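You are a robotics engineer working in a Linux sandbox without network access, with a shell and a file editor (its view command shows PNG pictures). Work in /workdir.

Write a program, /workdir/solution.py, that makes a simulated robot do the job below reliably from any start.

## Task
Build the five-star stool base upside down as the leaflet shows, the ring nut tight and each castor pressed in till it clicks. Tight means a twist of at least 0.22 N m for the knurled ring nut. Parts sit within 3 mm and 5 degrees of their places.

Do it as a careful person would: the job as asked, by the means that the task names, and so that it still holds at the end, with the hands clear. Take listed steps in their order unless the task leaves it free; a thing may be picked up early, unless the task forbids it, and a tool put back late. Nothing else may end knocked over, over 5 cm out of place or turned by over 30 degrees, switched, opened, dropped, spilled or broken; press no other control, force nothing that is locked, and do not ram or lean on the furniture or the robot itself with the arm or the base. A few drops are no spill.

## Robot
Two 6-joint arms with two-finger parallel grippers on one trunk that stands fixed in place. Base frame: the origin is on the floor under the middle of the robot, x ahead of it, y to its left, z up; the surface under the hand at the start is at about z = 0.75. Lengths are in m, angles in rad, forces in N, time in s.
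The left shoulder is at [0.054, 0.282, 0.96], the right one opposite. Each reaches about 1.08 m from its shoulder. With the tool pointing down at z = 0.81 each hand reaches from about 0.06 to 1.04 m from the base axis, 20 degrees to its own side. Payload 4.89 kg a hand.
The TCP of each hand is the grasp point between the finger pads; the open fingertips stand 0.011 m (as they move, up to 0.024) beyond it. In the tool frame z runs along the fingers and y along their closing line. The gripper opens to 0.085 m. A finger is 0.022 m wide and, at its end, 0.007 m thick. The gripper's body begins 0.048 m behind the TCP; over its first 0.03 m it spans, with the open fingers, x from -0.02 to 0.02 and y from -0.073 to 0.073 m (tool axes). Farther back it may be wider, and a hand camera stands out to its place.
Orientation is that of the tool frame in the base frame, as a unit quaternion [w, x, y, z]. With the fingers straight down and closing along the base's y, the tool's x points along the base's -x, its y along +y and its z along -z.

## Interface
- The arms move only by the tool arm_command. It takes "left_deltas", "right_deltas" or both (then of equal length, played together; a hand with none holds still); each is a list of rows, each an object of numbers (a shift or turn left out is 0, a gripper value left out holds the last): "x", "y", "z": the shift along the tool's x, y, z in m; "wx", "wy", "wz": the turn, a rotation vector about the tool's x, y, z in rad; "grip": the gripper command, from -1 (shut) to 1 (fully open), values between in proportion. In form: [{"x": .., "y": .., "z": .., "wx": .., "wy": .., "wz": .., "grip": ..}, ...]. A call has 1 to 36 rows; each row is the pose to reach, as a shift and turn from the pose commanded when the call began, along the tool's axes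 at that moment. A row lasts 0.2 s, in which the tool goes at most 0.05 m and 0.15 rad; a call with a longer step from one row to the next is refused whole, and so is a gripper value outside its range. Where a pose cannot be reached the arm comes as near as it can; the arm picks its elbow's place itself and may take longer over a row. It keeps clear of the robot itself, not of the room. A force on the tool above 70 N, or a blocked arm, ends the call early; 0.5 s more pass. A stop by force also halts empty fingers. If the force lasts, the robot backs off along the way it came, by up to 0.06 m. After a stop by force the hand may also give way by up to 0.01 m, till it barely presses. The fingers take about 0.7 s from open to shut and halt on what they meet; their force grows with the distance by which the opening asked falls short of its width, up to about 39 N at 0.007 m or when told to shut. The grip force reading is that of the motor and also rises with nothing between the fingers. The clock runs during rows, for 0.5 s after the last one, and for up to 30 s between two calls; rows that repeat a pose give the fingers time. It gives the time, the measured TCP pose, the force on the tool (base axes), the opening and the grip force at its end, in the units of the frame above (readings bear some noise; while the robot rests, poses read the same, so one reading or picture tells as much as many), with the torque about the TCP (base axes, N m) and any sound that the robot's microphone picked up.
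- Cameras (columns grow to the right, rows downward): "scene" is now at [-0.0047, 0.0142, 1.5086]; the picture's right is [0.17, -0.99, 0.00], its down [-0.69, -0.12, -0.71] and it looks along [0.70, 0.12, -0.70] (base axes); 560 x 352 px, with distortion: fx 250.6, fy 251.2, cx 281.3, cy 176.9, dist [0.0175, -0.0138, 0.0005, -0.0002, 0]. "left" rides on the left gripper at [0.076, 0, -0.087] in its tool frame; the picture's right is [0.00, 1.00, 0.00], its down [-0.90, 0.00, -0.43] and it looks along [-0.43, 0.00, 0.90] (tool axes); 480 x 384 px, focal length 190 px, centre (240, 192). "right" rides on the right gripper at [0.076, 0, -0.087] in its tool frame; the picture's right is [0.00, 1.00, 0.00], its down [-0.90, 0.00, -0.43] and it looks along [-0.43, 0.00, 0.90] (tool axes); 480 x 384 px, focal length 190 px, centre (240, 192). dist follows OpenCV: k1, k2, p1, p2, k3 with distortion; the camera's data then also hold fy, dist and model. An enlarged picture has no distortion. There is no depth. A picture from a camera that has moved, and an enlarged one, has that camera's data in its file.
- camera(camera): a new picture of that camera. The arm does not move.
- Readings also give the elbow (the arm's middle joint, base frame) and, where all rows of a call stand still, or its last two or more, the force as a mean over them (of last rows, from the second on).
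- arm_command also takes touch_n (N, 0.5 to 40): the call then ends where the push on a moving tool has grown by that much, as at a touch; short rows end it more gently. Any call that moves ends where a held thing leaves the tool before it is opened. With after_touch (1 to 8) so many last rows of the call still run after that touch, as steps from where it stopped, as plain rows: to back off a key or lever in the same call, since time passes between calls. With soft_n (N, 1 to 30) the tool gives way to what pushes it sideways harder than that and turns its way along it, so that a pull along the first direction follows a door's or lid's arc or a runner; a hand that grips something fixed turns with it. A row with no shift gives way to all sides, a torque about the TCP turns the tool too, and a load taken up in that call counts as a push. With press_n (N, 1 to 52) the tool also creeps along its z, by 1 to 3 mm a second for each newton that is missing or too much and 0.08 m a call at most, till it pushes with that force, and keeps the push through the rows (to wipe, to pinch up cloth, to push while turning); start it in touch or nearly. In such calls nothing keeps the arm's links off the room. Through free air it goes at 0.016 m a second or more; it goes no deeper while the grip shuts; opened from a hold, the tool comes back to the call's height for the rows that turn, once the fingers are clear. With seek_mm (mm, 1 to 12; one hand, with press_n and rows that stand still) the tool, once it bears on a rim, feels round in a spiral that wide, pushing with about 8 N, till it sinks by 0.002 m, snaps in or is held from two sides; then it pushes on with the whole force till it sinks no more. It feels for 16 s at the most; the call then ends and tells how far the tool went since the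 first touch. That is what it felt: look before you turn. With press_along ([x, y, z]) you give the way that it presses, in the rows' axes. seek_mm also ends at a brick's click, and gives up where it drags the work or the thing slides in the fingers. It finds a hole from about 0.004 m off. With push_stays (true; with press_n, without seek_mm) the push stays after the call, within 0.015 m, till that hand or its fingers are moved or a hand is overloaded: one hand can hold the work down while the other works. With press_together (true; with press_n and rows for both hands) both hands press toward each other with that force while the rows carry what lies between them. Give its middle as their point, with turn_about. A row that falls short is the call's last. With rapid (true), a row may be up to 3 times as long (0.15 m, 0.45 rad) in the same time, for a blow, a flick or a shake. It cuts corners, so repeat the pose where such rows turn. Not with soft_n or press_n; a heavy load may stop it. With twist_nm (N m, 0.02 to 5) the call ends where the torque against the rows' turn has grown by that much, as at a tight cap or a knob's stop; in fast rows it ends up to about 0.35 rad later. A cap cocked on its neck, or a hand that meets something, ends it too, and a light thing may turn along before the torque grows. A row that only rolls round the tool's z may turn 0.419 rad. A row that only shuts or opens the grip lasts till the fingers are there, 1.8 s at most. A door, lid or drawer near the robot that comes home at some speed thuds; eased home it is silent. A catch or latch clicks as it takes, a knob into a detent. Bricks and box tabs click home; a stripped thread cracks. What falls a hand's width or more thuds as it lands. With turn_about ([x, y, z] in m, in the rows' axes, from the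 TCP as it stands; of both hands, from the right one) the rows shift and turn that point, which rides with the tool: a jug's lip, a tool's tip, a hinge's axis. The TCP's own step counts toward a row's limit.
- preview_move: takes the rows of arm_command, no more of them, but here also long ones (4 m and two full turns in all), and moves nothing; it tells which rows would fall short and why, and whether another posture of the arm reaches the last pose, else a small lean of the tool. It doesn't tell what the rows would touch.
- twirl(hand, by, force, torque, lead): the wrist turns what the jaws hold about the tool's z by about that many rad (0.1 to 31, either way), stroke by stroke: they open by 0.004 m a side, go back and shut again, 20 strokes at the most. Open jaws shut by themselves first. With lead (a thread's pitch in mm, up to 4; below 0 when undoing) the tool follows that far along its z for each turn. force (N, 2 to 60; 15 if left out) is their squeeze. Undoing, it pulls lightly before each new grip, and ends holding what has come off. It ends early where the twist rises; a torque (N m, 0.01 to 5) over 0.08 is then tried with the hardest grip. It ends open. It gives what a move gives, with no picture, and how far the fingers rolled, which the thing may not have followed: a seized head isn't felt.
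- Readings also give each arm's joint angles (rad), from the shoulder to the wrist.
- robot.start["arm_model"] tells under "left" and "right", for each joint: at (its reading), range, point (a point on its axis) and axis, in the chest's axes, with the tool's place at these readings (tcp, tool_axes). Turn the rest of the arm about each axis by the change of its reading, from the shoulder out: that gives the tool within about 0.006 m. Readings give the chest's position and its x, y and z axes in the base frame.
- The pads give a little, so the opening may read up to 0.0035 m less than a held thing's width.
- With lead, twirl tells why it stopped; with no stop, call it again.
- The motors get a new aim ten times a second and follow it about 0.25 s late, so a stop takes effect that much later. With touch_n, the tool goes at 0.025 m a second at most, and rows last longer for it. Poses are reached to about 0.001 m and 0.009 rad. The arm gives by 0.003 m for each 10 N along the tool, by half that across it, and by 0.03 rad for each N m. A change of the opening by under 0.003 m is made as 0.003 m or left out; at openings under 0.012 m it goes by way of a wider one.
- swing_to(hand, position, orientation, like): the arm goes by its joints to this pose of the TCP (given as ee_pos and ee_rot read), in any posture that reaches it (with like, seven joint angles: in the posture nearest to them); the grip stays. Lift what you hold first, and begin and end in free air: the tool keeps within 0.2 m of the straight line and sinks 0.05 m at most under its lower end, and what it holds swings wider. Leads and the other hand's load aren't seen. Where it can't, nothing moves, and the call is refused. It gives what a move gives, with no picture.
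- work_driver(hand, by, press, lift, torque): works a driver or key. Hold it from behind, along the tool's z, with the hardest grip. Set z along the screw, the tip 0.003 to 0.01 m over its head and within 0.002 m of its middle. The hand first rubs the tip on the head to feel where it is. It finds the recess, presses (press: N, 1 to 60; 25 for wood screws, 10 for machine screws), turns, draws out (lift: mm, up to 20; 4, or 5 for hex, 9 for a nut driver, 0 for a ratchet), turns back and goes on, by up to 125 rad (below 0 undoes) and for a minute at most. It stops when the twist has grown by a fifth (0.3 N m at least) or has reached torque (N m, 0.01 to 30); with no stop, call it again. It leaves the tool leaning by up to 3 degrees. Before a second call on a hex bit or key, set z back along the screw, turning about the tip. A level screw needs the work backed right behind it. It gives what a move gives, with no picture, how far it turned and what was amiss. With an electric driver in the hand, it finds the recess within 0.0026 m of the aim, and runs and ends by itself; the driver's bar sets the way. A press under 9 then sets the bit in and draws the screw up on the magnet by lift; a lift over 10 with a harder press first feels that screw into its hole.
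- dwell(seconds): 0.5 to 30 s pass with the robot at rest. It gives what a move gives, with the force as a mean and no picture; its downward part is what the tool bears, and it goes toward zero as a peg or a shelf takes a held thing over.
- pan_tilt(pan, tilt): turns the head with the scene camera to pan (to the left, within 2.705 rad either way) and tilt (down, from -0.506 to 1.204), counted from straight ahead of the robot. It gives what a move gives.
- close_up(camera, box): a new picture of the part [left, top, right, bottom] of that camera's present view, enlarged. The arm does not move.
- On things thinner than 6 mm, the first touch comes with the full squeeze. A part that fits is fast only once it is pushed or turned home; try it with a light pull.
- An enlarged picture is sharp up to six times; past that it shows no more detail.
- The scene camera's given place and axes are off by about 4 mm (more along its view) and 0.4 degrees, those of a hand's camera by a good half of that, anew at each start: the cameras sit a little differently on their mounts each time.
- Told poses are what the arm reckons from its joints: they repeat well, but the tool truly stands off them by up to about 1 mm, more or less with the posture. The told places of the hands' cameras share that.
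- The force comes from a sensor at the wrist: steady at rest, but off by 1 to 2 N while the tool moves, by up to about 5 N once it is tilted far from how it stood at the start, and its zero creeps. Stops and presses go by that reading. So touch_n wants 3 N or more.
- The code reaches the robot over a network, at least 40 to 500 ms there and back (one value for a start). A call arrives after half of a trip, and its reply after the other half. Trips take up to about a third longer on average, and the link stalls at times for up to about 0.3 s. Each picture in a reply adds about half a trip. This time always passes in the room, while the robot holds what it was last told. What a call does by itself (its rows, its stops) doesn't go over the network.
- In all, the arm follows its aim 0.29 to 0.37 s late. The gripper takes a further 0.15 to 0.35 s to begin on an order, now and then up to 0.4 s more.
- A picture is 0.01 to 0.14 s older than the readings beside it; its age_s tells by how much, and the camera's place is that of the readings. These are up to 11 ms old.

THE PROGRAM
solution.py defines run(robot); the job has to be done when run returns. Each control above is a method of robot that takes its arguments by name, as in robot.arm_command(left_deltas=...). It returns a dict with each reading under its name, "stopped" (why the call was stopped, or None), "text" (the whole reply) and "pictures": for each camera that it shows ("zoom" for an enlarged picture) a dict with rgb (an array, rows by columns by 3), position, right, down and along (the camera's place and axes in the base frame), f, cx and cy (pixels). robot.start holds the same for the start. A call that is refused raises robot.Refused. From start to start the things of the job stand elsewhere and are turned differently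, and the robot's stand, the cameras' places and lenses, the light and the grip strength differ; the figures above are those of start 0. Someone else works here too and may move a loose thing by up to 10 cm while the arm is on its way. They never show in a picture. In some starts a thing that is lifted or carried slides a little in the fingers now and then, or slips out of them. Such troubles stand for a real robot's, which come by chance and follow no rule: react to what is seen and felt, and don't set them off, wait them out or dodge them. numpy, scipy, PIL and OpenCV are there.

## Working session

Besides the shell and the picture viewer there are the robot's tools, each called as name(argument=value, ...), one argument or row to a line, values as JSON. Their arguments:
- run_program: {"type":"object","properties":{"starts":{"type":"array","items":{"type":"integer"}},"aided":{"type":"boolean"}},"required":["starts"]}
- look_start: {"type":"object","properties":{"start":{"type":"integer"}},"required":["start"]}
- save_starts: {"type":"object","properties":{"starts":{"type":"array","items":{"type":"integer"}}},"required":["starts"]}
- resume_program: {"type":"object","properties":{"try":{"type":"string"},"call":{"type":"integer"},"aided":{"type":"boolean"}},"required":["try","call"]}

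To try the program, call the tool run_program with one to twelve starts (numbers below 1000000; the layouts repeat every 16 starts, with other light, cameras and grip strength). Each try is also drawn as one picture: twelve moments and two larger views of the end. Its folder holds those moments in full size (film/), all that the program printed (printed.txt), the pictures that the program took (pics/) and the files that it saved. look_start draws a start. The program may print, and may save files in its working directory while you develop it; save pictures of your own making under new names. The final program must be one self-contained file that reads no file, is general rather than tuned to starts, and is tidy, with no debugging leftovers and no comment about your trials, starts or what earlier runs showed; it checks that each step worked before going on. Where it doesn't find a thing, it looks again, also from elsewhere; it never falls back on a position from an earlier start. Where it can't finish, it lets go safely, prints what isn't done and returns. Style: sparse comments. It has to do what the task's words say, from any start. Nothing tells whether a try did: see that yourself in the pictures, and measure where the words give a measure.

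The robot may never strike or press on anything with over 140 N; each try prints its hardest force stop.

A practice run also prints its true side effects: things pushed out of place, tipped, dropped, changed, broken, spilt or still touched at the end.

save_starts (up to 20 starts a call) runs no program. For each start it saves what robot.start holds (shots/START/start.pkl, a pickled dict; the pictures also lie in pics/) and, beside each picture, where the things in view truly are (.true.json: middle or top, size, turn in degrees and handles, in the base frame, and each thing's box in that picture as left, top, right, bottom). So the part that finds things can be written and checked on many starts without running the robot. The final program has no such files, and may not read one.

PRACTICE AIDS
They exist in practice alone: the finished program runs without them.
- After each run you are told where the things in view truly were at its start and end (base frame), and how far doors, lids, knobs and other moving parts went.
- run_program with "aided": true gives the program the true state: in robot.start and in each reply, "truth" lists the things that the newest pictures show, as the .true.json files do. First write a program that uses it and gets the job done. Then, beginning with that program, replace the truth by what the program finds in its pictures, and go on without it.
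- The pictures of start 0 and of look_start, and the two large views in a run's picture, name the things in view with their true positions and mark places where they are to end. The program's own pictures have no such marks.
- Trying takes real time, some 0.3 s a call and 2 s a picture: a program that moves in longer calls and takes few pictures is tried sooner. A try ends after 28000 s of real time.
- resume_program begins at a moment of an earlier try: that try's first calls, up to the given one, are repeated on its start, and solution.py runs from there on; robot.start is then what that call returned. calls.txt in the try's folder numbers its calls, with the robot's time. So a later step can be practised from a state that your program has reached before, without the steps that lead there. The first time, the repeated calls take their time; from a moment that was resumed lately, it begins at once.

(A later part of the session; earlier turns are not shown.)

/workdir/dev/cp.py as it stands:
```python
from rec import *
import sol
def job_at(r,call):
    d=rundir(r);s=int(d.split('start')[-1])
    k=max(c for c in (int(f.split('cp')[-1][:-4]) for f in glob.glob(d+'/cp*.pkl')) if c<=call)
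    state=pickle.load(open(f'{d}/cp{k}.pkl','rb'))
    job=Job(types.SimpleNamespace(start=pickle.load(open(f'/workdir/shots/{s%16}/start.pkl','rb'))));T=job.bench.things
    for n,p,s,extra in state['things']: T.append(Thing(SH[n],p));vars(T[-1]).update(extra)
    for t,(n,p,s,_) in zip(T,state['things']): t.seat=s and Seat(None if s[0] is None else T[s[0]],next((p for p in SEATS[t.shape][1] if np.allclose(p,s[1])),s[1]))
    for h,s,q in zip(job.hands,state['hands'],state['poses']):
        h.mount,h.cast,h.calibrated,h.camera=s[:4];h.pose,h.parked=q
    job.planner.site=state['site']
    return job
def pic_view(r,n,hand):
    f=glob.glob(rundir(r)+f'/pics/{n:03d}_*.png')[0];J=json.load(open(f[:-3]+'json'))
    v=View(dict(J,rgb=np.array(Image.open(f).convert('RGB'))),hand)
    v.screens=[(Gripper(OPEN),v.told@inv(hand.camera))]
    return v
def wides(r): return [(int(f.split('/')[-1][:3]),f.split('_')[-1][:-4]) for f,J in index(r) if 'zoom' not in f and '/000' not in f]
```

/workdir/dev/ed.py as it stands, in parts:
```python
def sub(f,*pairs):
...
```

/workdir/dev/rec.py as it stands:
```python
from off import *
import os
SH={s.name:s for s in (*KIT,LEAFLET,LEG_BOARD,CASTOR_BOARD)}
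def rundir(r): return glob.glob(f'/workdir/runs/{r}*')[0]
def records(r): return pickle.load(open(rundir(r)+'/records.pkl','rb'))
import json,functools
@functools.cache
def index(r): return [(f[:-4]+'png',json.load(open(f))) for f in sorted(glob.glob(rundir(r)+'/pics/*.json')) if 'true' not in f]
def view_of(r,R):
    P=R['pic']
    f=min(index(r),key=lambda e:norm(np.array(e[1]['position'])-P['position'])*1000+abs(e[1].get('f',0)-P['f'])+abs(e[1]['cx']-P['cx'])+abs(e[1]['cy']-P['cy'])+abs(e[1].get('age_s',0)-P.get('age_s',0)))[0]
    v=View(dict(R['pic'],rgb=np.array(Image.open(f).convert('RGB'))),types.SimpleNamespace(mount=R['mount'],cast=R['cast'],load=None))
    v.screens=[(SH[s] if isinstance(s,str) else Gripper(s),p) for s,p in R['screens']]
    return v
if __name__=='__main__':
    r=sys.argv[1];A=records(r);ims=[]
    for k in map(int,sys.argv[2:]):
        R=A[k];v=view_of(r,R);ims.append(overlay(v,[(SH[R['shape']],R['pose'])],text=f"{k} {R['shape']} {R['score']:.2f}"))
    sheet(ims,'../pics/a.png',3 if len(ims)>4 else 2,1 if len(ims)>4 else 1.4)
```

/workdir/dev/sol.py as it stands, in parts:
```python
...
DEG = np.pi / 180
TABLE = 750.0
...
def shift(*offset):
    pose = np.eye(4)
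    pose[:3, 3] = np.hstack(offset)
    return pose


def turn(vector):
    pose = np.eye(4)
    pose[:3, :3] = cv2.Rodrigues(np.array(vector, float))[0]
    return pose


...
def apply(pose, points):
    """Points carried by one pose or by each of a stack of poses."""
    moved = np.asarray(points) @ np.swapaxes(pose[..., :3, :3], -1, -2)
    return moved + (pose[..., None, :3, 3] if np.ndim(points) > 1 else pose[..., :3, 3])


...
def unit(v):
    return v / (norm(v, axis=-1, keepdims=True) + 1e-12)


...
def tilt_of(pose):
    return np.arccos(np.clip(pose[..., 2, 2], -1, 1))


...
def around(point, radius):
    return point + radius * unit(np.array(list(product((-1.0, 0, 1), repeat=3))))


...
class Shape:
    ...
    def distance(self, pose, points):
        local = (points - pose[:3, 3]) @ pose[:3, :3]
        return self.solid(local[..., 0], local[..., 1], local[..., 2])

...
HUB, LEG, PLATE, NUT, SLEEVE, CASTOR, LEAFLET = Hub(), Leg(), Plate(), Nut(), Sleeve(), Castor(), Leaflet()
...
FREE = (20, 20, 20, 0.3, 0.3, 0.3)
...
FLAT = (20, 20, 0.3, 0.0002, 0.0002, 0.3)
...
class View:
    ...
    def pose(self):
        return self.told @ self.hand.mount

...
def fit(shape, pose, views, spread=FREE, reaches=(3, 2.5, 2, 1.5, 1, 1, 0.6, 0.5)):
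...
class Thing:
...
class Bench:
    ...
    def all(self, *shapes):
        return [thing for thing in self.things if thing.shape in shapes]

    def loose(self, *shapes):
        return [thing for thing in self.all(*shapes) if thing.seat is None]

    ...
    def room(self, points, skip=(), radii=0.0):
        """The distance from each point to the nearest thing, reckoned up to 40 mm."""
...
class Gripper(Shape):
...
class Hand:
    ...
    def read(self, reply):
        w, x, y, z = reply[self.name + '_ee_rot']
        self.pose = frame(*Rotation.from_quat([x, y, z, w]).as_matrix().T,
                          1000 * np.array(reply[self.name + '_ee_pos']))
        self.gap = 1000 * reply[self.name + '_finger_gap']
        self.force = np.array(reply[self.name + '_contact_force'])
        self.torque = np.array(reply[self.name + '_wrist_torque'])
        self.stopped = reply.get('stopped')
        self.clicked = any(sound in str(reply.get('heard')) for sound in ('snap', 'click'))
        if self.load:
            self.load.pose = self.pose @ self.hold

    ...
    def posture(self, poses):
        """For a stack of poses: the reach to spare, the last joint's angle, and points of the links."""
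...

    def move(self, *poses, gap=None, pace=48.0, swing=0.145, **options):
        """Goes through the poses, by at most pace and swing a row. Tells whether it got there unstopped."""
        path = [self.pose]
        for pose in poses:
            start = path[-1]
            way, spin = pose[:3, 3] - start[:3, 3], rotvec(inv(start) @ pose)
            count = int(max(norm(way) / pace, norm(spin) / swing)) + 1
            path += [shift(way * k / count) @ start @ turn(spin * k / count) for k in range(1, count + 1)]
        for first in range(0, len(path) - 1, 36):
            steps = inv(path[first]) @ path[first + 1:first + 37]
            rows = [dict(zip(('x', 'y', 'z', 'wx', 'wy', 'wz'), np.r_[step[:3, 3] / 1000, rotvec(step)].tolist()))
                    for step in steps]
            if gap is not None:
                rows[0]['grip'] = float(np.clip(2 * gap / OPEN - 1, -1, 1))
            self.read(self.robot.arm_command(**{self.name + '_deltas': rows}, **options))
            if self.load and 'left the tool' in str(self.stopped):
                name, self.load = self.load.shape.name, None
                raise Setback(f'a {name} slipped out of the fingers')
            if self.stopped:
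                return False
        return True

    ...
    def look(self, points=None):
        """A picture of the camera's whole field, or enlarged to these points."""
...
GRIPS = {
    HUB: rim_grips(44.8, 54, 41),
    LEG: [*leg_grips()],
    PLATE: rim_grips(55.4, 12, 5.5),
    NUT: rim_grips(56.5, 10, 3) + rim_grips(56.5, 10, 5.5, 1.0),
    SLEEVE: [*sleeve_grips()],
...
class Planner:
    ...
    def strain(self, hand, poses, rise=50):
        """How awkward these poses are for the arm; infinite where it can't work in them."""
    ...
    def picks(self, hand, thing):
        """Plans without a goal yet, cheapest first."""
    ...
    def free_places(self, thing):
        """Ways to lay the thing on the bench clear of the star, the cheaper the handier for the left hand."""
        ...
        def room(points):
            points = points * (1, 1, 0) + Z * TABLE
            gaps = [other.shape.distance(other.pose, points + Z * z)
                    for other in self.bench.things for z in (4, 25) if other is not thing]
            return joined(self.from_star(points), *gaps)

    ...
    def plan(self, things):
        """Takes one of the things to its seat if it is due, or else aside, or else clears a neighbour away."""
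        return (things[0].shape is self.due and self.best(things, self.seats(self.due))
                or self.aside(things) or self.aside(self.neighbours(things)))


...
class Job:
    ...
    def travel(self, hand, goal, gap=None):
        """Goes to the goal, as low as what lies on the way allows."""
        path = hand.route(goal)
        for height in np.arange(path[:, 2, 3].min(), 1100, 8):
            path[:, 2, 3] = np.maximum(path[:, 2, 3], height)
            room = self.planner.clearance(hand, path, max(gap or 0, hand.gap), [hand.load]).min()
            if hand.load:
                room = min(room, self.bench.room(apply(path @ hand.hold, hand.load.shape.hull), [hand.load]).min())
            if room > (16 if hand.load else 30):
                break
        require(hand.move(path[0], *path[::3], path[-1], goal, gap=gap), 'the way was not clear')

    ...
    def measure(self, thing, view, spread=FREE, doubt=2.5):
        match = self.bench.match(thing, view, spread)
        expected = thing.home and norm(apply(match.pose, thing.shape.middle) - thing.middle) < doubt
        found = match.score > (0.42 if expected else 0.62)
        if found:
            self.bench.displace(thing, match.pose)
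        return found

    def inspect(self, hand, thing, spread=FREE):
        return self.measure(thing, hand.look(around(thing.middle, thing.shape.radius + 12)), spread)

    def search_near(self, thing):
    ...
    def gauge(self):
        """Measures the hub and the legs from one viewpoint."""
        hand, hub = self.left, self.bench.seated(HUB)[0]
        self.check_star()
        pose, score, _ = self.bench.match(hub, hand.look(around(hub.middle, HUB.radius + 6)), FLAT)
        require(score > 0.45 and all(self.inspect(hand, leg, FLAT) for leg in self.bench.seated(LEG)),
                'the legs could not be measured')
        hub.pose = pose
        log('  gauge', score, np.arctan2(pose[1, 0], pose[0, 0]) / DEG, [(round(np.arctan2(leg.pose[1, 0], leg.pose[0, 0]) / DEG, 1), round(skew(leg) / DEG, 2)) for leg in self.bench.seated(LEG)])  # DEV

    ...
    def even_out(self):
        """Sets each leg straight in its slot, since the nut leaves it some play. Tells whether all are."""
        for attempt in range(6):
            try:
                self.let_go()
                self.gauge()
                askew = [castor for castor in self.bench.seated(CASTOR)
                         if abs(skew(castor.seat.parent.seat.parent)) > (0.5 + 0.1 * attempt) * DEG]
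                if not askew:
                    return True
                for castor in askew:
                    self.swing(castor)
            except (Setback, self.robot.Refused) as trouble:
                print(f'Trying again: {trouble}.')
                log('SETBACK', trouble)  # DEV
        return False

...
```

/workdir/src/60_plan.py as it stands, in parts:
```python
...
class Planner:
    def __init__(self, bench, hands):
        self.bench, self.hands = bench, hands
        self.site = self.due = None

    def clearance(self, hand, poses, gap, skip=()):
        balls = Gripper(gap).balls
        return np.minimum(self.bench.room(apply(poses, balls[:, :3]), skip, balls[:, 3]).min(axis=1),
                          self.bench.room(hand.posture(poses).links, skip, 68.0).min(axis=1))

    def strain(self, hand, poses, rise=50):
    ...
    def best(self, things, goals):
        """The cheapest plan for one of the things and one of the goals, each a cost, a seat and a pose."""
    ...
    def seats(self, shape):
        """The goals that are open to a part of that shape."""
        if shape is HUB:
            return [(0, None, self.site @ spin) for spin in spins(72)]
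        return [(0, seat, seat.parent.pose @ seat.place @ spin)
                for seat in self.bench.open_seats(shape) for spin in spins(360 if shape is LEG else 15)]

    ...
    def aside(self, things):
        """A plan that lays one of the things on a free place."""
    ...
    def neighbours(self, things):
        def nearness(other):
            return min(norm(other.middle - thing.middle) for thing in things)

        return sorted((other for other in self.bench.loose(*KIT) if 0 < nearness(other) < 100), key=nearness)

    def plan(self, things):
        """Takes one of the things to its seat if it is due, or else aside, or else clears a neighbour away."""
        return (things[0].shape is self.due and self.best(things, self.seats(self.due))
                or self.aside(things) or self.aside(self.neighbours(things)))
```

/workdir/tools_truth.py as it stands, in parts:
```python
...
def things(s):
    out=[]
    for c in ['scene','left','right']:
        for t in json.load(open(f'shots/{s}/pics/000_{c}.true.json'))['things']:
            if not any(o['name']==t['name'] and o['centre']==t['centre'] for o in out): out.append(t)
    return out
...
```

```bash
cd /workdir && sed -n 150,283p src/20_shapes.py
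```

```text
            *half[:2],
            line((27.7, 10.95, 36), (27.7, 10.95, 6), (38.7, 10.95, 6), (38.7, 10.95, 36), spacing=1.5),
            line((53.2, 0, 0), (53.2, 14.6, 1), (53.2, 14.6, 33), spacing=1.5),
            line((53.2, 14.6, 1), (181, 9.3, 1), spacing=3))
        super().__init__()

    @staticmethod
    def half_width(x):
        return 14.64 - 0.04167 * (x - 53)

    @staticmethod
    def height(x):
        return 35.9 - 0.0913 * (x - 53)

    def solid(self, x, y, z):
        v = np.abs(y)
        tee = joined(common(slab(x, 27.7, 38.7), v - 10.95), common(slab(x, 30, 56), v - 6.05))
        beam = common(slab(x, 53.2, 181), v - self.half_width(x), z - self.height(x) + 1, -z)
        boss = common(slab(radial(x - 193, y), 8.3, 15.25), slab(z, 0, 33.8))
        return joined(common(tee, slab(z, 5, 36)), beam, boss)


class Plate(Shape):
    name, colours, middle, round = 'retaining plate', ('light', 'wood'), (0, 0, 10), True
    stroke, heft = 30.0, 6.0
    edges = [ring(48.45, 4.2), ring(48.45, 0, spacing=6), ring(27.7, 16), ring(22.86, 16),
             ring(22.86, 1.4)]

    @staticmethod
    def solid(x, y, z):
        r = radial(x, y)
        return joined(common(slab(r, 22.86, 48.45), slab(z, 0, 4.2)),
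                      common(slab(r, 22.86, 27.7), slab(z, 0, 16)))


class Nut(Shape):
    name, colours, middle, round = 'ring nut', ('red',), (0, 0, 8), True
    stroke, proud = 14.0, 10.5
    edges = [ring(28.17, 15.4), ring(22.6, 15.4), ring(22.6, 1.5), ring(28.17, 0.5, spacing=4)]

    @staticmethod
    def solid(x, y, z):
        return common(slab(radial(x, y), 22.6, 28.17), slab(z, 0, 15.4))


class Sleeve(Shape):
    name, colours, middle, round = 'sleeve', ('light',), (0, 0, 15), True
    rests = [np.eye(4)] + [spin @ turn(Y * 80 * DEG) for spin in spins(15)] + [turn(Y * np.pi)]
    landings = [*zip(rests, (0, 5)), *((turn(Y * 108 * DEG) @ spin, 12) for spin in spins(30, 180))]
    edges = [ring(11.5, 23.5, spacing=1.2), ring(11.5, 20, spacing=1.5), ring(5.7, 22.6, spacing=1.2),
             ring(7.7, 0.6, spacing=0.8), ring(5.7, 0.3, spacing=1.2)]
    flanks = [(np.eye(4), 8.0, 2.5, 20)]
    grain, stroke, proud, ups = 2.0, 20.0, 10.5, (Z, -Z)

    @staticmethod
    def solid(x, y, z):
        r = radial(x, y)
        outer = joined(common(r - 8, r - z - 7.1, slab(z, 0, 23)), common(r - 11.5, slab(z, 20, 23.5)))
        return common(outer, 5.7 + np.maximum(z - 22.6, 0) - r)


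class Castor(Shape):
    """Its origin is the stem's tip; the stem runs along z and the wheels trail along x."""
    name, colours, middle, yaws = 'castor', ('dark',), (16, 0, 58.1), spins(12)
    stroke, proud, ups = 19.1, 8.0, (Y, -Y, Z)
    AXLE = frame(Z, -X, -Y, middle)
    rests = [turn(X * 90 * DEG), turn(X * -90 * DEG), turn(Y * 108 * DEG), turn(Y * -73 * DEG)]
    landings = [*zip(rests, (0, 0.7, 1.4, 2.1)), (turn(Y * -100 * DEG), 12)]
    tumbles = [*map(inv, Shape.tumbles)]
    twins = [turn(Y * a * DEG) @ flip for a in range(0, 360, 4) for flip in spins(180)]
    edges = mirrored(placed(AXLE, [
        ring(15.86, 24.5, spacing=3), ring(20.86, 24.5), ring(23.4, 6.86), ring(29.3, 21.1, arc=(98, 256)),
        line((-4, 29, 0), (-4, 29, 21), spacing=1.5), line((-7.1, -28.4, 0), (-7.1, -28.4, 21), spacing=1.5),
        line((-3.6, 26, 0), (-3.6, 26, 21)), line((-6.4, -25.4, 0), (-6.4, -25.4, 21))]))
    edges += [ring(4.2, 0), ring(9, 19.1), ring(9, 21.6)]
    blunt = mirrored(placed(AXLE, [ring(23.44, 24.5), ring(24.88, 23.05), ring(24.88, 8.3)]))
    blunt += [ring(5.4, 1.2, spacing=0.8)]
    flanks = [(AXLE, 24.9, 9, 22), (AXLE, 24.9, -22, -9), (AXLE, 29.3, -21, 21),
              (np.eye(4), 5.45, 2, 18), (np.eye(4), 9.15, 22, 32)]

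    @staticmethod
    def solid(x, y, z):
        r, q, v = radial(x - 16, z - 58.1), radial(x, y), np.abs(y)
        wheels = common(r - 24.88, slab(v, 6.86, 24.5), (r + np.abs(v - 15.68) - 32.25) * 0.7)
        hood = common(slab(r, 26.2, 29.3), v - 21.1, z + 0.054 * x - 53.4)
        stem = joined(common(q - 5.4, q - z - 4.2, slab(z, 0, 30)), common(q - 9, slab(z, 19.1, 42)))
        return joined(wheels, hood, stem, common(r - 20, v - 7))


class Board(Shape):
    """A plywood board with round posts, each given as x, y, radius and height."""
    colours, middle, grain = ('wood',), (0, 0, BOARD), 6.0
    yaws = [turn(Z * a * DEG) for a in range(-40, 41, 2)]

    def __init__(self, name, length, posts):
        self.name, self.half, self.posts = name, (length / 2, 107.3), posts
        a, b = self.half
        self.edges = mirrored(line((a, 0, BOARD), (a, b, BOARD), (-a, b, BOARD), (-a, 0, BOARD), spacing=5))
        self.edges += [ring(radius, height, x, y)[::2] for x, y, radius, height in posts if radius > 10]
        super().__init__()

    def solid(self, x, y, z):
        posts = [common(radial(x - a, y - b) - radius, z - height) for a, b, radius, height in self.posts]
        return joined(common(np.abs(x) - self.half[0], np.abs(y) - self.half[1], z - BOARD), *posts)

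    def bottom(self, pose):
        return pose[2, 3]


class Leaflet(Shape):
    name, colours, middle, yaws = 'leaflet', ('light',), (10, 0, 17), Board.yaws
    grain, cover = 8.0, -1.0
    edges = mirrored(line((0, 0, 0), (0, 212, 0), (60, 212, 104), spacing=6))

    @staticmethod
    def solid(x, y, z):
        return common(slab(x, 0, 191), np.abs(y) - 212, z - 262, 0.5 * z - 0.866 * x)


HUB, LEG, PLATE, NUT, SLEEVE, CASTOR, LEAFLET = Hub(), Leg(), Plate(), Nut(), Sleeve(), Castor(), Leaflet()
KIT = {HUB: 1, LEG: 5, PLATE: 1, NUT: 1, SLEEVE: 5, CASTOR: 5}
SEATS = {
    HUB: (None, []),
    LEG: (HUB, spins(72)),
    PLATE: (HUB, [shift(Z * 36)]),
    NUT: (PLATE, [shift(Z * 16)]),
    SLEEVE: (LEG, [shift(193, 0, 13.8)]),
    CASTOR: (SLEEVE, [shift(Z * 4.4)]),
}
HOLDERS = [(-149.5 + 70 * k, 20 if k % 2 else -51.5, 11.5, 27.0) for k in range(5)]
LEG_BOARD = Board('leg board', 410, [(151, 41, 11.5, 19.0)])
CASTOR_BOARD = Board('castor board', 369, HOLDERS + [(-149 + 67.5 * k, 76.5, 5, 17.0) for k in range(5)])
```

```bash
cd /workdir/dev && cat > t124.py <<'E'
from cp import *
sol.log=lambda *a:None
job=job_at('050_start124',600);B=job.bench;P=job.planner;P.due=CASTOR
R=[r for r in records('050_start124') if r['shape']=='castor' and r['score']>.6][-1]
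print(R['pose'],R['score'])
for t in B.things:
    if not t.seat: print(t.shape.name,t.middle,t.pose[:3,3])
c=B.loose(CASTOR)
c=c[0] if c else Thing(CASTOR,R['pose'])
if c not in B.things:B.things.append(c)
c.pose=R['pose']
for h in job.hands:
    G=GRIPS[CASTOR];poses=c.pose@np.array([g.pose for g in G])
    slant=np.abs(poses[:,2,1]);po=h.posture(poses);hi=h.posture(shift(Z*50)@poses);tilt=180-tilt_of(poses)/DEG
    st=P.strain(h,poses)
    print(h.name,len(G),'slant ok',(slant<.45).sum(),'tilt ok',((slant<.45)&(tilt<56)).sum(),'strain ok',((slant<.45)&np.isfinite(st)).sum(),'picks',len(P.picks(h,c)))
    for k in np.flatnonzero((slant<.6)&(tilt<65)&(np.minimum(po.slack,hi.slack)>0)):
        b=Gripper(G[k].width+8).balls
        pts=apply(poses[k],b[:,:3])
        d={t.shape.name:0 for t in B.things}
        near=sorted([((t.shape.distance(t.pose,pts)-b[:,3]).min().round(1),t.shape.name) for t in B.things if t is not c]+[((pts[:,2]-b[:,3]-TABLE).min().round(1),'table')])[:2]
        lk=B.room(po.links[k],[c],68.).min()
        if near[0][0]>-12: print('  ',k,'w%.0f'%G[k].width,'slant %.2f tilt %.0f slack %.0f roll %.2f st %.1f'%(slant[k],tilt[k],min(po.slack[k],hi.slack[k]),po.roll[k],st[k]),[(float(a),b) for a,b in near],'links %.0f'%lk)
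print(P.plan([c]))
E
python3 t124.py | cut -c1-200 | head -70
```

```text
[[   0.03    0.96   -0.27 1018.23]
 [  -0.12    0.27    0.95  -17.56]
 [   0.99    0.      0.13  754.86]
 [   0.      0.      0.      1.  ]] 0.8791208791208791
leg board [770.21 475.88 759.  ] [770.21 475.88 750.  ]
castor board [ 758.78 -215.65  759.  ] [ 758.78 -215.65  750.  ]
leaflet [1093.78   80.36  767.  ] [1083.81   79.67  750.  ]
castor [1003.06   35.76  777.81] [1018.36  -17.67  754.51]
left 563 slant ok 193 tilt ok 52 strain ok 8 picks 0
   293 w54 slant 0.39 tilt 63 slack 37 roll 0.64 st inf [(-9.5, 'table'), (9.2, 'castor')] links -51
   294 w54 slant 0.39 tilt 63 slack 37 roll -2.50 st inf [(0.8, 'table'), (9.2, 'castor')] links -51
   295 w54 slant 0.39 tilt 63 slack 45 roll 0.64 st inf [(-4.9, 'table'), (9.7, 'castor')] links -52
   296 w54 slant 0.39 tilt 63 slack 45 roll -2.50 st inf [(5.4, 'table'), (9.7, 'castor')] links -52
   297 w54 slant 0.39 tilt 52 slack 48 roll 0.67 st 1.7 [(0.4, 'table'), (2.5, 'castor')] links -29
   298 w54 slant 0.39 tilt 52 slack 48 roll -2.48 st 1.8 [(0.4, 'table'), (2.5, 'castor')] links -29
   299 w54 slant 0.39 tilt 52 slack 56 roll 0.67 st 1.7 [(2.1, 'castor'), (6.6, 'table')] links -23
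   300 w54 slant 0.39 tilt 52 slack 56 roll -2.47 st 1.8 [(2.1, 'castor'), (6.6, 'table')] links -23
   301 w54 slant 0.39 tilt 43 slack 46 roll 0.66 st 1.2 [(-2.9, 'castor'), (0.6, 'table')] links 8
   302 w54 slant 0.39 tilt 43 slack 46 roll -2.48 st 1.3 [(-2.9, 'castor'), (0.6, 'table')] links 8
   303 w54 slant 0.39 tilt 43 slack 53 roll 0.66 st 1.2 [(-4.1, 'castor'), (7.8, 'table')] links 15
   304 w54 slant 0.39 tilt 43 slack 53 roll -2.48 st 1.3 [(-4.1, 'castor'), (7.8, 'table')] links 15
   511 w49 slant 0.00 tilt 47 slack 2 roll -1.07 st inf [(-5.9, 'castor'), (12.2, 'table')] links 23
   540 w49 slant 0.00 tilt 47 slack 2 roll 2.07 st inf [(-8.8, 'castor'), (12.2, 'table')] links 23
right 563 slant ok 193 tilt ok 52 strain ok 2 picks 0
   293 w54 slant 0.39 tilt 63 slack 15 roll 0.29 st inf [(-9.5, 'table'), (9.2, 'castor')] links -68
   294 w54 slant 0.39 tilt 63 slack 15 roll -2.85 st inf [(0.8, 'table'), (9.2, 'castor')] links -68
   295 w54 slant 0.39 tilt 63 slack 24 roll 0.29 st inf [(-4.9, 'table'), (9.7, 'castor')] links -70
   296 w54 slant 0.39 tilt 63 slack 24 roll -2.85 st inf [(5.4, 'table'), (9.7, 'castor')] links -70
   297 w54 slant 0.39 tilt 52 slack 7 roll 0.21 st inf [(0.4, 'table'), (2.5, 'castor')] links -50
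   298 w54 slant 0.39 tilt 52 slack 7 roll -2.93 st inf [(0.4, 'table'), (2.5, 'castor')] links -50
   299 w54 slant 0.39 tilt 52 slack 14 roll 0.21 st 2.3 [(2.1, 'castor'), (6.6, 'table')] links -44
   300 w54 slant 0.39 tilt 52 slack 14 roll -2.93 st 3.4 [(2.1, 'castor'), (6.6, 'table')] links -44
   387 w11 slant 0.50 tilt 31 slack 6 roll 1.54 st inf [(-9.1, 'table'), (46.1, 'castor board')] links 16
   471 w11 slant 0.50 tilt 31 slack 6 roll -1.60 st inf [(-9.1, 'table'), (43.9, 'castor')] links 16
None
```

```bash
cd /workdir && cat why.sh; for r in runs/03[0-9]_* runs/04*_* runs/05*_*; do l=$(tail -1 $r/printed.txt 2>/dev/null | cut -c1-60); case "$l" in *"Not done"*) echo "$r: $l | $(grep 'Trying again' $r/printed.txt | sort | uniq -c | sort -rn | head -2 | tr -s ' ' | tr '\n' ';' | cut -c1-150)";; esac; done; ls -d runs/03[0-9]_* runs/04*_* runs/05*_* | cut -c6-8 | uniq -c | tr '\n' ' '
```

```text
#!/bin/bash
# why.sh RUN [lines before]
for d in runs/$1*; do echo "== $d"; grep -v "see#.* leg .*tilt 0.0$\|still pressing" $d/log.txt | grep -B${2:-3} SETBACK | cut -c1-${3:-260}; done
runs/049_start116: Not done: fitting 1 x hub, fitting 5 x leg, fitting 1 x reta |  8 Trying again: the castor board was not found.;
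runs/050_start124: Not done: fitting 1 x castor |  9 Trying again: no way to take a castor.; 1 Trying again: a castor slipped out of the fingers.;
      2 030       8 031       2 032       3 033       3 034      10 035      12 036      12 037       7 038       1 039      10 040       6 041       4 042       1 043       1 044       1 045       1 046       1 047      10 048      12 049      11 050 
```

```bash
cd /workdir && for r in runs/02[0-9]_* runs/03[0-9]_* runs/04[01]_*; do l=$(grep -v "Trying again" $r/printed.txt 2>/dev/null | tail -1 | cut -c1-70); n=$(grep -c "Trying again" $r/printed.txt); echo "$l"; done | sed 's/[0-9]\+/N/g' | sort | uniq -c | sort -rn | head -20; echo; cat runs/03[5789]*/printed.txt runs/04*/printed.txt runs/05*/printed.txt | grep "Trying" | sort | uniq -c | sort -rn
```

```text
     75 The base is built.
     36 
     12 NameError: name 'left' is not defined. Did you mean: 'self.left'?
      1 Not fitted: N x ring nut, N x sleeve, N x castor
      1 Not fitted: N x leg, N x retaining plate, N x ring nut, N x sleeve, N 
      1 Not fitted: N x castor

     14 Trying again: a castor slipped out of the fingers.
      9 Trying again: no way to take a castor.
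      9 Trying again: a leg slipped out of the fingers.
      8 Trying again: the castor board was not found.
      4 Trying again: the fingers missed a sleeve.
      4 Trying again: a sleeve slipped out of the fingers.
      3 Trying again: a retaining plate slipped out of the fingers.
      2 Trying again: the sleeve is not where it was.
      2 Trying again: the fingers did not get round a castor.
      2 Trying again: a hub slipped out of the fingers.
      2 Trying again: a castor was not found.
      2 Trying again: a castor is not in its seat.
      2 Trying again: a castor did not click.
      1 Trying again: the views do not agree.
      1 Trying again: the legs could not be measured.
      1 Trying again: the fingers missed a ring nut.
      1 Trying again: the fingers missed a leg.
      1 Trying again: the fingers missed a hub.
      1 Trying again: a ring nut slipped out of the fingers.
      1 Trying again: a castor shifted in the fingers.
      1 Trying again: a castor is stuck.
```

```bash
cd /workdir && sed -n 150,342p src/30_vision.py; sed -n 118,146p src/20_shapes.py; ls runs/049_start110/pics | wc -l
```

```text
        edges = shape.outline(apply(inv(pose), self.eye))
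        edges = edges[self.inset(apply(pose, edges[:, :3])) > 3]
        return edges[~self.screened(apply(pose, edges[:, :3]))]

    def trace(self, pose, edges):
        points = apply(pose, edges[:, :3])
        pixels = self.project(points)
        tangents = unit(self.project(points + 0.1 * edges[:, 3:] @ pose[:3, :3].T) - pixels)
        return points, pixels, tangents[:, ::-1] * (-1, 1)


def camera_pose(picture):
    axes = np.column_stack([picture[k] for k in ('right', 'down', 'along')])
    return frame(*Rotation.from_matrix(axes).as_matrix().T, np.array(picture['position']) * 1000)


def best_views(views, shape, pose):
    """The view that shows the part best, and that camera's more enlarged ones that show its middle."""
    middle = apply(pose, shape.middle)
    best = max(views, key=lambda view: view.merit(middle, shape))
    return [best] + [view for view in views
                     if view.hand is best.hand and view.f > 1.5 * best.f and view.inset(middle) > 0]


def support(shape, pose, views):
    """The score is the share of the outline that the pictures confirm; the weight also grows with its length."""
    hits, length = [np.zeros(3)], 0
    for view in views:
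        edges = view.visible(shape, pose)
        if len(edges):
            points, pixels, normals = view.trace(pose, edges)
            scale = view.scale(points.mean(axis=0))
            offsets, found = view.edges_near(pixels, normals, max(1.3, 0.55 * scale))
            spots = (pixels + normals * offsets[:, None])[found] / scale
            length += (1 / np.maximum(1 - cdist(spots, spots), 0).sum(axis=1)).sum()
            hits.append(found)
    score = np.hstack(hits).mean()
    return Match(pose, score, length * score ** 1.3)


def misfit(view, pose, edges, pivot, reach):
    """Edge errors in pixels, and their slopes by a move of the part and by one of the camera."""
    points, pixels, normals = view.trace(pose, edges)
    reach = max(reach * view.scale(pivot), 1.8)
    offsets, found = view.edges_near(pixels, normals, reach)
    axes = view.pose[:3, :3]
    local = (points - view.eye) @ axes
    slope = np.column_stack([normals, -(normals * local[:, :2]).sum(axis=1) / local[:, 2]]) * view.f / local[:, 2:]
    by_part = np.hstack([slope @ axes.T, np.cross(points - pivot, slope @ axes.T)])
    by_camera = -np.hstack([slope, np.cross(local, slope)])
    return np.column_stack([offsets, 0 * offsets + 0.22 * reach, by_part, by_camera])[found]


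def solve(rows, spread, drift):
    """A robust least-squares step, held to a prior of that spread from which it has drifted so far."""
    offsets, widths, slopes = rows[:, 0], rows[:, 1], rows[:, 2:2 + len(spread)]
    stiffness = (1.5 / np.array(spread)) ** 2
    step = np.zeros(len(spread))
    for power in (0.5, 1, 1, 1, 2, 2):
        weights = (1 + ((offsets - slopes @ step) / widths) ** 2) ** -power
        step = np.linalg.solve(slopes.T @ (slopes * weights[:, None]) + np.diag(stiffness),
                               slopes.T @ (weights * offsets) - stiffness * drift)
    return step


def fit(shape, pose, views, spread=FREE, reaches=(3, 2.5, 2, 1.5, 1, 1, 0.6, 0.5)):
    drift = np.zeros(6)
    for k, reach in enumerate(reaches):
        if k % 3 == 0:
            seen = [(view, view.visible(shape, pose)) for view in views]
        pivot = apply(pose, shape.middle)
        rows = [misfit(view, pose, edges, pivot, reach) for view, edges in seen if len(edges)]
        if not rows:
            return Match(pose)
        step = solve(np.vstack(rows), spread, drift)
        drift += step
        pose = shift(step[:3]) @ about(pivot, step[3:]) @ pose
    return support(shape, pose, views)


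def fit_mount(shape, poses, views):
    """Corrects the mount of the camera, so that the poses of one part in these views agree."""
    hand, pose = views[0].hand, poses[0]
    for reach, tolerance in (0.6, 100), (1, 1), (0.6, 1), (0.5, 1):
        pivot, rows = apply(pose, shape.middle), []
        for own, view in zip(poses, views):
            rows.append(misfit(view, own, view.visible(shape, own), pivot, reach))
            rows[-1][:, 0] += rows[-1][:, 2:8] @ np.r_[apply(own, shape.middle) - pivot, rotvec(own @ inv(pose))]
            rows[-1][:, 1] *= tolerance
        drift = np.r_[np.zeros(6), hand.mount[:3, 3], rotvec(hand.mount)]
        step = solve(np.vstack(rows), FREE + (2.5, 2.5, 5, 0.005, 0.005, 0.005), drift)
        pose = shift(step[:3]) @ about(pivot, step[3:6]) @ pose
        poses = [pose] * len(views)
        hand.mount = hand.mount @ shift(step[6:9]) @ turn(step[9:])
    return support(shape, pose, views)


def rank(shape, view, attitude, places, blur):
    """How well the outline matches with the part's middle at each of these nearby places."""
    centre = places.mean(axis=0)
    pose = shift(centre) @ attitude @ shift(-shape.middle)
    edges = shape.sketch(apply(inv(pose), view.eye))
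    points, _, normals = view.trace(pose, edges)
    maps = view.nearness(blur * view.scale(centre))
    bins = np.rint(np.arctan2(normals[:, 1], normals[:, 0]) / np.pi * BINS).astype(np.int32) % BINS
    axes = view.pose[:3, :3]
    body, moves = np.float32((points - view.eye) @ axes), np.float32((places - centre) @ axes)
    zoom = np.float32(view.f) / (moves[:, 2:] + body[:, 2])
    u, v = (((moves[:, k, None] + body[:, k]) * zoom + np.float32(view.centre[k] + 1.5))
            .clip(0, int(view.size[k]) + 1).astype(np.int32) for k in (0, 1))
    values = maps.take((bins * maps.shape[1] + v) * maps.shape[2] + u)
    return values.sum(axis=1) / np.maximum((values >= 0).sum(axis=1), 0.8 * len(edges)) / 100


def propose(shape, view, guesses, blur):
    """Rough matches, best first, from (attitude, places) guesses."""
    rough = []
    for attitude, places in guesses:
        scores = rank(shape, view, attitude, places, blur)
        rough.append(Match(shift(places[scores.argmax()]) @ attitude @ shift(-shape.middle), scores.max()))
    return sorted(rough, key=lambda match: -match.score)


def apart(shape, a, b):
    """How far two poses of a part differ, in mm at its ends."""
    ends = shape.middle + shape.radius * np.array([Z, -Z] if shape.round else [X, -X, Y, Z])
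    return norm(apply(a, ends) - apply(b, ends), axis=1).max()


def distinct(shape, matches, count):
    kept = []
    for match in matches:
        if all(apart(shape, match.pose, other.pose) > 0.15 * shape.radius + 2 for other in kept):
            kept.append(match)
            if len(kept) == count:
                break
    return kept


def best_of(matches):
    return max(matches, key=lambda match: match.weight, default=Match())


def track(shape, views, attitudes, places, spread=FREE, tries=3):
    """The best match among these attitudes and places of the part's middle, refined."""
    rough = propose(shape, views[0], [(attitude, places) for attitude in attitudes], 0.45 * shape.grain)
    return best_of(fit(shape, match.pose, views, spread) for match in distinct(shape, rough, tries))


def settle(shape, match, views, spread=FREE):
    """Improves a match by trying tilts, turns and shifts round it, as far as the spread allows."""
    free = spread[3] > 0.1
    yaws = (0,) if shape.round else (0, -5 / shape.radius, 5 / shape.radius)
    tilts = leans(7, 16) if free else leans()
    for _ in range(3):
        middle = apply(match.pose, shape.middle)
        attitudes = [lean @ turn(Z * yaw) @ attitude_of(match.pose) for lean in tilts for yaw in yaws]
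        depths = (0, -5, 5) if spread is FREE else (0,)
        places = np.vstack([middle + disc(10, 0.6 * shape.grain) + unit(middle - views[0].eye) * d for d in depths])
        twins = shape.twins if middle[2] < TABLE + 50 else ()
        twin = track(shape, views, [attitude_of(match.pose) @ twin for twin in twins], middle[None], spread, 4)
        before, match = match, best_of([match, track(shape, views, attitudes, places, spread, 4)])
        if twin.weight > 1.08 * match.weight:
            match = twin
        if match.weight <= 1.05 * before.weight:
            break
    return match


def pivoted(shape, pose, tool, views):
    """The best match of a held part, which may have slid and turned between the pads, or a castor on its axle."""
    hinges = [(apply(tool, Z * 12), tool[:3, 1])]
    if shape is CASTOR and abs(pose[:3, 1] @ tool[:3, 1]) < 0.9:
        hinges.append((apply(pose, shape.middle), pose[:3, 1]))
    turned = [about(point, axis * angle * DEG) @ pose for point, axis in hinges for angle in range(-33, 34, 6)]
    steady = fit(shape, pose, views)
    match = best_of([steady] + [fit(shape, start, views) for start in turned])
    if match.score < 0.8:
        places = apply(shift(apply(pose, shape.middle)) @ attitude_of(views[0].pose), disc(14, 0.6 * shape.grain))
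        slid = track(shape, views, map(attitude_of, turned), places, tries=4)
        match = settle(shape, best_of([match, slid]), views)
    doubt = 0.05 + 0.3 * norm(bend(match.pose[:3, 2], steady.pose[:3, 2]))
    return steady if steady.weight > (1 - doubt) * match.weight else match


def flattened(shape, match, views):
    """The match made level, where the pictures bear that out as well."""
    up = max((match.pose[:3, :3] @ up for up in shape.ups), key=lambda v: v[2])
    middle, attitude = apply(match.pose, shape.middle), turn(bend(up, Z)) @ attitude_of(match.pose)
    flat = track(shape, views, [attitude], middle + disc(5, 1), LEVEL)
    return flat if flat.weight > 0.9 * match.weight else match


    def solid(x, y, z):
        r = radial(x, y)
        a = np.abs((np.arctan2(y, x) + 36 * DEG) % (72 * DEG) - 36 * DEG)
        u, v = r * np.cos(a), r * np.sin(a)
        body = common(u - 52.36, r * np.cos(a - 36 * DEG) - 60.18, slab(z, 0, 36))
        slot = common(4 - z, 27.24 - u, joined(v - 6.5, common(u - 39.1, v - 11.4)))
        return joined(common(body, -slot), common(r - 22.4, r + z - 86, slab(z, 0, 65.8)))


class Leg(Shape):
    """Its frame is the hub's when it sits in the first slot."""
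    name, colours, middle, yaws = 'leg', ('dark', 'light'), (118, 0, 28), spins(4)
    flanks = [(shift(193, 0, 0), 15.25, 4, 32)]
    tumbles = ([turn(X * roll * DEG) for roll in (0, -25, 25, -90, 90, 180)]
               + [turn(Y * pitch * DEG) for pitch in (-16, -8, 8, 16)])
    landings = [(turn(X * roll * DEG), abs(roll) / 12) for roll in (0, 31, -31, 128, -128)]
    grain, stroke, heft, ups = 4.0, 33.5, 6.0, (Z, Y, -Y, -Z)

    def __init__(self):
        def rim(x, inset=0.0, drop=0.0):
            return x, self.half_width(x) - inset, self.height(x) - drop

        half = [line((27.7, 0, 36), (27.7, 10.95, 36), (38.7, 10.95, 36), (38.7, 6.05, 36),
                     (53.2, 6.05, 36), rim(53.2), spacing=1.2),
                line(rim(53.2, drop=1), rim(177, drop=1), spacing=4),
                line((27.7, 10.95, 9), (27.7, 10.95, 36), spacing=3),
                line((53.2, 14.6, 33), (53.2, 14.6, 0), (177, 9.5, 0), spacing=8)]
        for near in 59.56 + 28.69 * np.arange(4):
            a, b = rim(near, 2.67), rim(near + 24.54, 2.67)
386
```

```bash
cd /workdir/dev && cat > thub.py <<'E'
from cp import *
import multiprocessing as mp
sol.log=lambda *a:None
def yaw(p): return np.arctan2(p[1,0],p[0,0])/DEG
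def one(r):
    out=[]
    A=records(r)
    last=max(k for k,R in enumerate(A) if R['shape']=='ring nut')
    for k,R in enumerate(A):
        if R['shape']=='hub' and k>last:
            try: v=view_of(r,R)
            except Exception as e: return f'{r} no pics'
            m=[fit(HUB,R['pose']@turn(Z*a*DEG),[v],FLAT) for a in (-2,-1,0,1,2)]
            m2=[fit(HUB,x.pose,[v],FLAT,(.5,)*9) for x in m]
            out.append(f"{r} #{k} rec {yaw(R['pose']):.2f} s{R['score']:.2f} | "+' '.join(f'{yaw(x.pose):.2f}' for x in m)+' | '+' '.join(f'{yaw(x.pose):.2f}' for x in m2)+f" {R['pose'][:3,3]}")
    return '\n'.join(out)
if __name__=='__main__':
    for o in mp.Pool(2).imap(one,sys.argv[1:]): print(o,flush=True)
E
python3 thub.py 049_start110 049_start111 050_start121 050_start127 050_start122 048_start103| cut -c1-220
```

```text
049_start110 #177 rec -3.49 s0.92 | -3.45 -3.49 -3.45 -3.43 -3.42 | -3.47 -3.49 -3.45 -3.45 -3.48 [729.   331.64 749.1 ]
049_start110 #193 rec -2.82 s0.94 | -2.77 -2.78 -2.77 -2.80 -2.77 | -2.79 -2.78 -2.79 -2.78 -2.78 [729.11 331.14 749.07]
049_start110 #208 rec -3.29 s0.95 | -3.49 -3.49 -3.29 -3.30 -3.16 | -3.50 -3.50 -3.38 -3.38 -3.36 [729.15 331.63 749.02]
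049_start110 #220 rec -3.58 s0.95 | -3.60 -3.57 -3.58 -3.48 -3.11 | -3.59 -3.61 -3.61 -3.61 -3.58 [729.08 331.58 748.99]
049_start110 #232 rec -2.40 s0.92 | -2.42 -2.41 -2.40 -2.41 -2.41 | -2.41 -2.42 -2.41 -2.43 -2.40 [729.03 331.33 749.03]
049_start110 #247 rec -2.39 s0.86 | -2.42 -2.39 -2.40 -2.38 -2.39 | -2.50 -2.41 -2.39 -2.41 -2.41 [728.77 331.11 749.07]
049_start111 #179 rec 69.46 s0.90 | 69.42 69.32 69.42 69.45 69.50 | 69.49 69.01 69.33 69.47 69.26 [729.01 229.33 748.54]
049_start111 #194 rec 69.83 s0.83 | 69.81 69.84 69.83 69.84 69.85 | 69.85 69.84 69.86 69.84 69.87 [728.91 229.24 748.55]
049_start111 #206 rec 69.80 s0.85 | 69.81 69.84 69.82 69.82 69.81 | 69.81 69.82 69.83 69.80 69.83 [728.88 229.05 748.56]
050_start121 #189 rec 48.33 s0.81 | 48.29 48.32 48.34 48.32 48.30 | 48.29 48.31 48.31 48.31 48.31 [746.33 246.56 748.84]
050_start121 #199 rec 48.30 s0.79 | 48.28 48.27 48.28 48.28 48.28 | 48.30 48.29 48.29 48.29 48.31 [746.07 246.59 748.82]
050_start121 #215 rec 48.23 s0.86 | 48.24 48.23 48.25 48.26 48.24 | 48.26 48.25 48.24 48.26 48.24 [746.23 246.42 748.81]
050_start127 #212 rec 54.12 s0.94 | 54.09 54.12 54.11 54.10 54.14 | 54.13 54.12 54.13 54.09 54.16 [689.33 335.68 748.72]
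050_start127 #228 rec 54.31 s0.92 | 54.32 54.33 54.32 54.33 54.34 | 54.37 54.36 54.37 54.38 54.38 [689.24 335.61 748.68]
050_start122 #177 rec 68.56 s0.92 | 68.56 68.56 68.56 68.57 68.55 | 68.54 68.57 68.57 68.57 68.58 [731.73 219.37 748.85]
050_start122 #193 rec 68.42 s0.93 | 68.41 68.44 68.49 68.41 68.42 | 68.40 68.37 68.38 68.39 68.41 [731.75 219.38 748.84]
048_start103 #195 rec 68.27 s0.86 | 68.31 68.27 68.20 68.27 68.24 | 67.98 68.00 67.98 67.98 67.99 [729.85 180.52 749.16]
048_start103 #211 rec 69.23 s0.83 | 69.19 69.17 69.21 69.20 69.22 | 69.20 69.20 69.19 69.20 69.21 [730.03 180.37 749.17]
048_start103 #227 rec 69.32 s0.87 | 69.27 69.32 69.29 69.30 69.29 | 69.30 69.30 69.28 69.30 69.31 [729.91 180.34 749.16]
```

```bash
cd /workdir && cp -r src src_bak_050 && cd dev && cat > e1.py <<'E'
from ed import sub
sub('50',"""        self.stopped = reply.get('stopped')
""","""        self.stopped = reply.get('stopped') or any('out of reach' in remark for remark in reply)
""",
"""    def move(self, *poses""","""    def drawn_in(self, poses):
        \"\"\"The poses, brought nearer to the shoulder where the arm would fall short.\"\"\"
        poses, short = poses.copy(), np.maximum(4 - self.posture(poses).slack, 0)
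        poses[:, :2, 3] -= 1.4 * short[:, None] * unit(poses[:, :2, 3] - self.base[:2])
        return poses

    def move(self, *poses""")
sub('70',"""            path[:, 2, 3] = np.maximum(path[:, 2, 3], height)
""","""            path[:, 2, 3] = np.maximum(path[:, 2, 3], height)
            path = hand.drawn_in(path)
""",
"""    def inspect(self, hand, thing, spread=FREE):
        return self.measure(thing, hand.look(around(thing.middle, thing.shape.radius + 12)), spread)
""","""    def inspect(self, hand, thing, spread=FREE, **options):
        return self.measure(thing, hand.look(around(thing.middle, thing.shape.radius + 12)), spread, **options)
""",
"all(self.inspect(hand, leg, FLAT) for leg","all(self.inspect(hand, leg, FLAT, doubt=5) for leg",
"for attempt in range(6):","for attempt in range(8):")
sub('60',"""        self.site = self.due = None
""","""        self.site = self.due = None
        self.girth = 1.0
""",
"""        return np.minimum(self.bench.room(apply(poses, balls[:, :3]), skip, balls[:, 3]).min(axis=1),
                          self.bench.room(hand.posture(poses).links, skip, 68.0).min(axis=1))
""","""        return np.minimum(self.bench.room(apply(poses, balls[:, :3]), skip, self.girth * balls[:, 3]).min(axis=1),
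                          self.bench.room(hand.posture(poses).links, skip, self.girth * 68).min(axis=1))
""",
('        """Takes one of the things to its seat if','self.aside(self.neighbours(things)))'),
'''        """Takes one of the things to its seat if it is due, or else aside, or else clears a neighbour away.
        As a last resort the arm does without its margin."""
        for self.girth in 1.0, 0.85:
            if plan := (things[0].shape is self.due and self.best(things, self.seats(self.due))
                        or self.aside(things) or self.aside(self.neighbours(things))):
                break
        self.girth = 1.0
        return plan''')
E
cat ed.py; python3 e1.py; tail -16 ../src/60_plan.py; python3 t124.py | tail -12 | cut -c1-200
```

```text
def sub(f,*pairs):
    f='/workdir/src/'+f
    import glob; f=glob.glob(f+'*')[0]
    s=open(f).read()
    for a,b in zip(pairs[::2],pairs[1::2]):
        if isinstance(a,tuple):
            assert s.count(a[0])==1,(f,a,s.count(a[0]))
            i=s.index(a[0]);j=s.index(a[1],i) if a[1] else len(s);s=s[:i]+b+s[j:];continue
        assert s.count(a)==1,(f,a,s.count(a))
        s=s.replace(a,b)
    open(f,'w').write(s)
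        def nearness(other):
            return min(norm(other.middle - thing.middle) for thing in things)

        return sorted((other for other in self.bench.loose(*KIT) if 0 < nearness(other) < 100), key=nearness)

    def plan(self, things):
        """Takes one of the things to its seat if it is due, or else aside, or else clears a neighbour away.
        As a last resort the arm does without its margin."""
        for self.girth in 1.0, 0.85:
            if plan := (things[0].shape is self.due and self.best(things, self.seats(self.due))
                        or self.aside(things) or self.aside(self.neighbours(things))):
                break
        self.girth = 1.0
        return planself.aside(self.neighbours(things)))

Traceback (most recent call last):
  File "/workdir/dev/t124.py", line 1, in <module>
    from cp import *
  File "/workdir/dev/cp.py", line 1, in <module>
    from rec import *
  File "/workdir/dev/rec.py", line 1, in <module>
    from off import *
  File "/workdir/dev/off.py", line 4, in <module>
    from sol import *
  File "/workdir/dev/sol.py", line 1387
    return planself.aside(self.neighbours(things)))
                                                  ^
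SyntaxError: unmatched ')'
```

```bash
cd /workdir/dev && cat > e1.py <<'E'
from ed import sub
sub('60',"return planself.aside(self.neighbours(things)))","return plan")
E
python3 e1.py; sed -i 's/^print(P.plan(\[c\]))/p=P.plan([c]);print(p and (p.cost,p.hand.name,p.opening,p.seat,p.goal[:3,3],180-tilt_of(c.pose@p.grip.pose)\/DEG))/' t124.py; python3 t124.py | tail -2 | cut -c1-200; ls | tr '\n' ' '
```

```text
   471 w11 slant 0.50 tilt 31 slack 6 roll -1.60 st inf [(-9.1, 'table'), (43.9, 'castor')] links 16
None
P1.pkl P2.pkl P3.pkl base.py boss.py cal.py cp.py dimfit.py dry.py dry2.py dry3.py e1.py ed.py f1.py f2.py f3.py f4.py f5.py f6.py flip.py found full.py hooks.py legs.py mounts.pkl new.txt nut.py off.py old.txt p1.py p2.py p3.py p4.py q.py rec.py s1.py s2.py s3.py s4.py s5.py sheet.py shots.py show.py sol.py stem.py surv.py t1.py t10.py t11.py t12.py t124.py t13.py t14.py t2.py t3.py t4.py t5.py t6.py t7.py t8.py t9.py thub.py top.py v0.py v1.py v2.py yaws.py 
```

```bash
cd /workdir/dev && cat dry2.py | head -50; echo ------; cat dry3.py | head -50; cat >> t124.py <<'E'
h=job.left
for k in (299,303):
    b=Gripper(G[k].width+8).balls;pts=apply(c.pose@G[k].pose,b[:,:3]);d=B.room(pts,[c],b[:,3]);i=np.argsort(d)[:3];print(k,b[i],d[i])
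P.girth=.85
print([(p.cost) for p in P.picks(h,c)], len(list(P.free_places(c))))
E
python3 t124.py | tail -8
```

```text
from dry import *
import dry
class D2(Dry):
    def carry(self,things):
        n=len(self.bench.seated(LEG))
        if things[0].shape is LEG and n==(1,4)[self.s%4>0] and n not in self.done:
            self.done.append(n); p=self.planner.plan(things); roll=(90,-90,180)[self.s%3]
            q=p.goal@shift(45,0,0)@turn(X*roll*DEG); p.thing.pose=shift(Z*(TABLE-LEG.bottom(q)))@q; self.out.append(f'topple {n} {roll}'); return
        Dry.carry(self,things)
        for t in self.bench.loose(LEG):
            r=np.arctan2(t.pose[2,1],t.pose[2,2])/DEG
            if abs(r)%90>20 and abs(r)%90<70:
                q=t.pose@turn(X*-np.sign(r)*(abs(r)%90)*DEG); t.pose=shift(Z*(TABLE-LEG.bottom(q)))@q
    def advance(self,shape):
        if shape is PLATE: raise KeyboardInterrupt
        Dry.advance(self,shape)
def one(s):
    job=D2(types.SimpleNamespace(start=pickle.load(open(f'/workdir/shots/{s%16}/start.pkl','rb')),Refused=KeyError));job.out=[];job.done=[];job.s=s
    sol.log=lambda *a:job.out.append('!!'+str(a[1])) if a[0]=='SETBACK' else None
    sol.print=lambda *a:None
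    job.bench.things=[Thing(SH[n],p) for n,p in pickle.load(open(f'found/{s}_0.pkl','rb'))]
    job.left.calibrated=True
    try: job.build()
    except KeyboardInterrupt: pass
    return f'{s} lacking {job.lacking(LEG)}\n   '+'\n   '.join([o for o in job.out if o[:3] in('leg','top','!!n')][:8])
for o in mp.Pool(2).imap(one,[int(a) for a in sys.argv[1:]] or range(16,32)): print(o,flush=True)
------
from dry import *
class Mover(Dry):
    def carry(self,things):
        p=self.planner.plan(things)
        b=self.bench
        if p and id(p.thing) not in self.moved and self.rng.random()<0.8:
            t=p.thing;self.moved.add(id(t));old=t.pose
            for _ in range(30):
                step=level(self.rng.uniform(0,7))*self.rng.uniform(20,100)
                pose=shift(step)@old
                if t.shape in (CASTOR,SLEEVE) and self.rng.random()<0.5 or t.shape is CASTOR and tilt_of(old)<0.3:
                    pose=turn(Z*self.rng.uniform(0,7))@t.shape.rests[self.rng.choice([0,1,2,-1])]@shift(-t.shape.middle)
                    m=t.middle+step;pose=shift(m[0],m[1],b.floor(m)-t.shape.bottom(pose))@pose
                H=apply(pose,t.shape.edges[:,:3])
                pose=shift(Z*-(H[:,2]-b.floor(H)).min())@pose;H=apply(pose,t.shape.edges[:,:3])
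                if np.ptp(b.floor(H))==0 and b.room(H+Z*2,[t]).min()>0.5 and min(map(np.min,b.insets(H)))>5 and all(t.shape.distance(pose,o.hull).min()>0 for o in b.all(*KIT) if o is not t):
                    t.pose=pose;break
        Dry.carry(self,things)
def one(a):
    s,seed=a
    job=Mover(types.SimpleNamespace(start=pickle.load(open(f'/workdir/shots/{s%16}/start.pkl','rb')),Refused=KeyError));job.out=[]
    job.rng=np.random.default_rng(seed*100+s);job.moved=set()
    sol.log=lambda *a:job.out.append('!!'+str(a[1])) if a[0]=='SETBACK' else None
    sol.print=lambda *a:None
    job.bench.things=[Thing(SH[n],p) for n,p in pickle.load(open(f'found/{s}_0.pkl','rb'))]
    job.left.calibrated=True
    job.build()
    L=[job.lacking(k) for k in KIT]
    if any(L): pickle.dump(([(t.shape.name,t.pose,bool(t.seat)) for t in job.bench.things],job.planner.site),open(f'/tmp/stuck_{s}_{seed}.pkl','wb'))
    return f'{a} {L} '+(job.out[-1] if any(L) else '')
if __name__=='__main__':
    for o in mp.Pool(2).imap(one,[(s,seed) for seed in map(int,sys.argv[1:]) for s in range(16,32) if s not in (28,31)]): print(o,flush=True)
None
299 [[-10.    59.15 -61.58   7.  ]
 [ 11.    38.15  18.42   0.  ]
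 [-10.    57.15 -38.58   7.  ]] [2.05 6.58 8.17]
303 [[-10.    59.15 -61.58   7.  ]
 [-10.    57.15 -38.58   7.  ]
 [ 10.    59.15 -61.58   7.  ]] [-4.1   3.83  4.78]
[] 981
```

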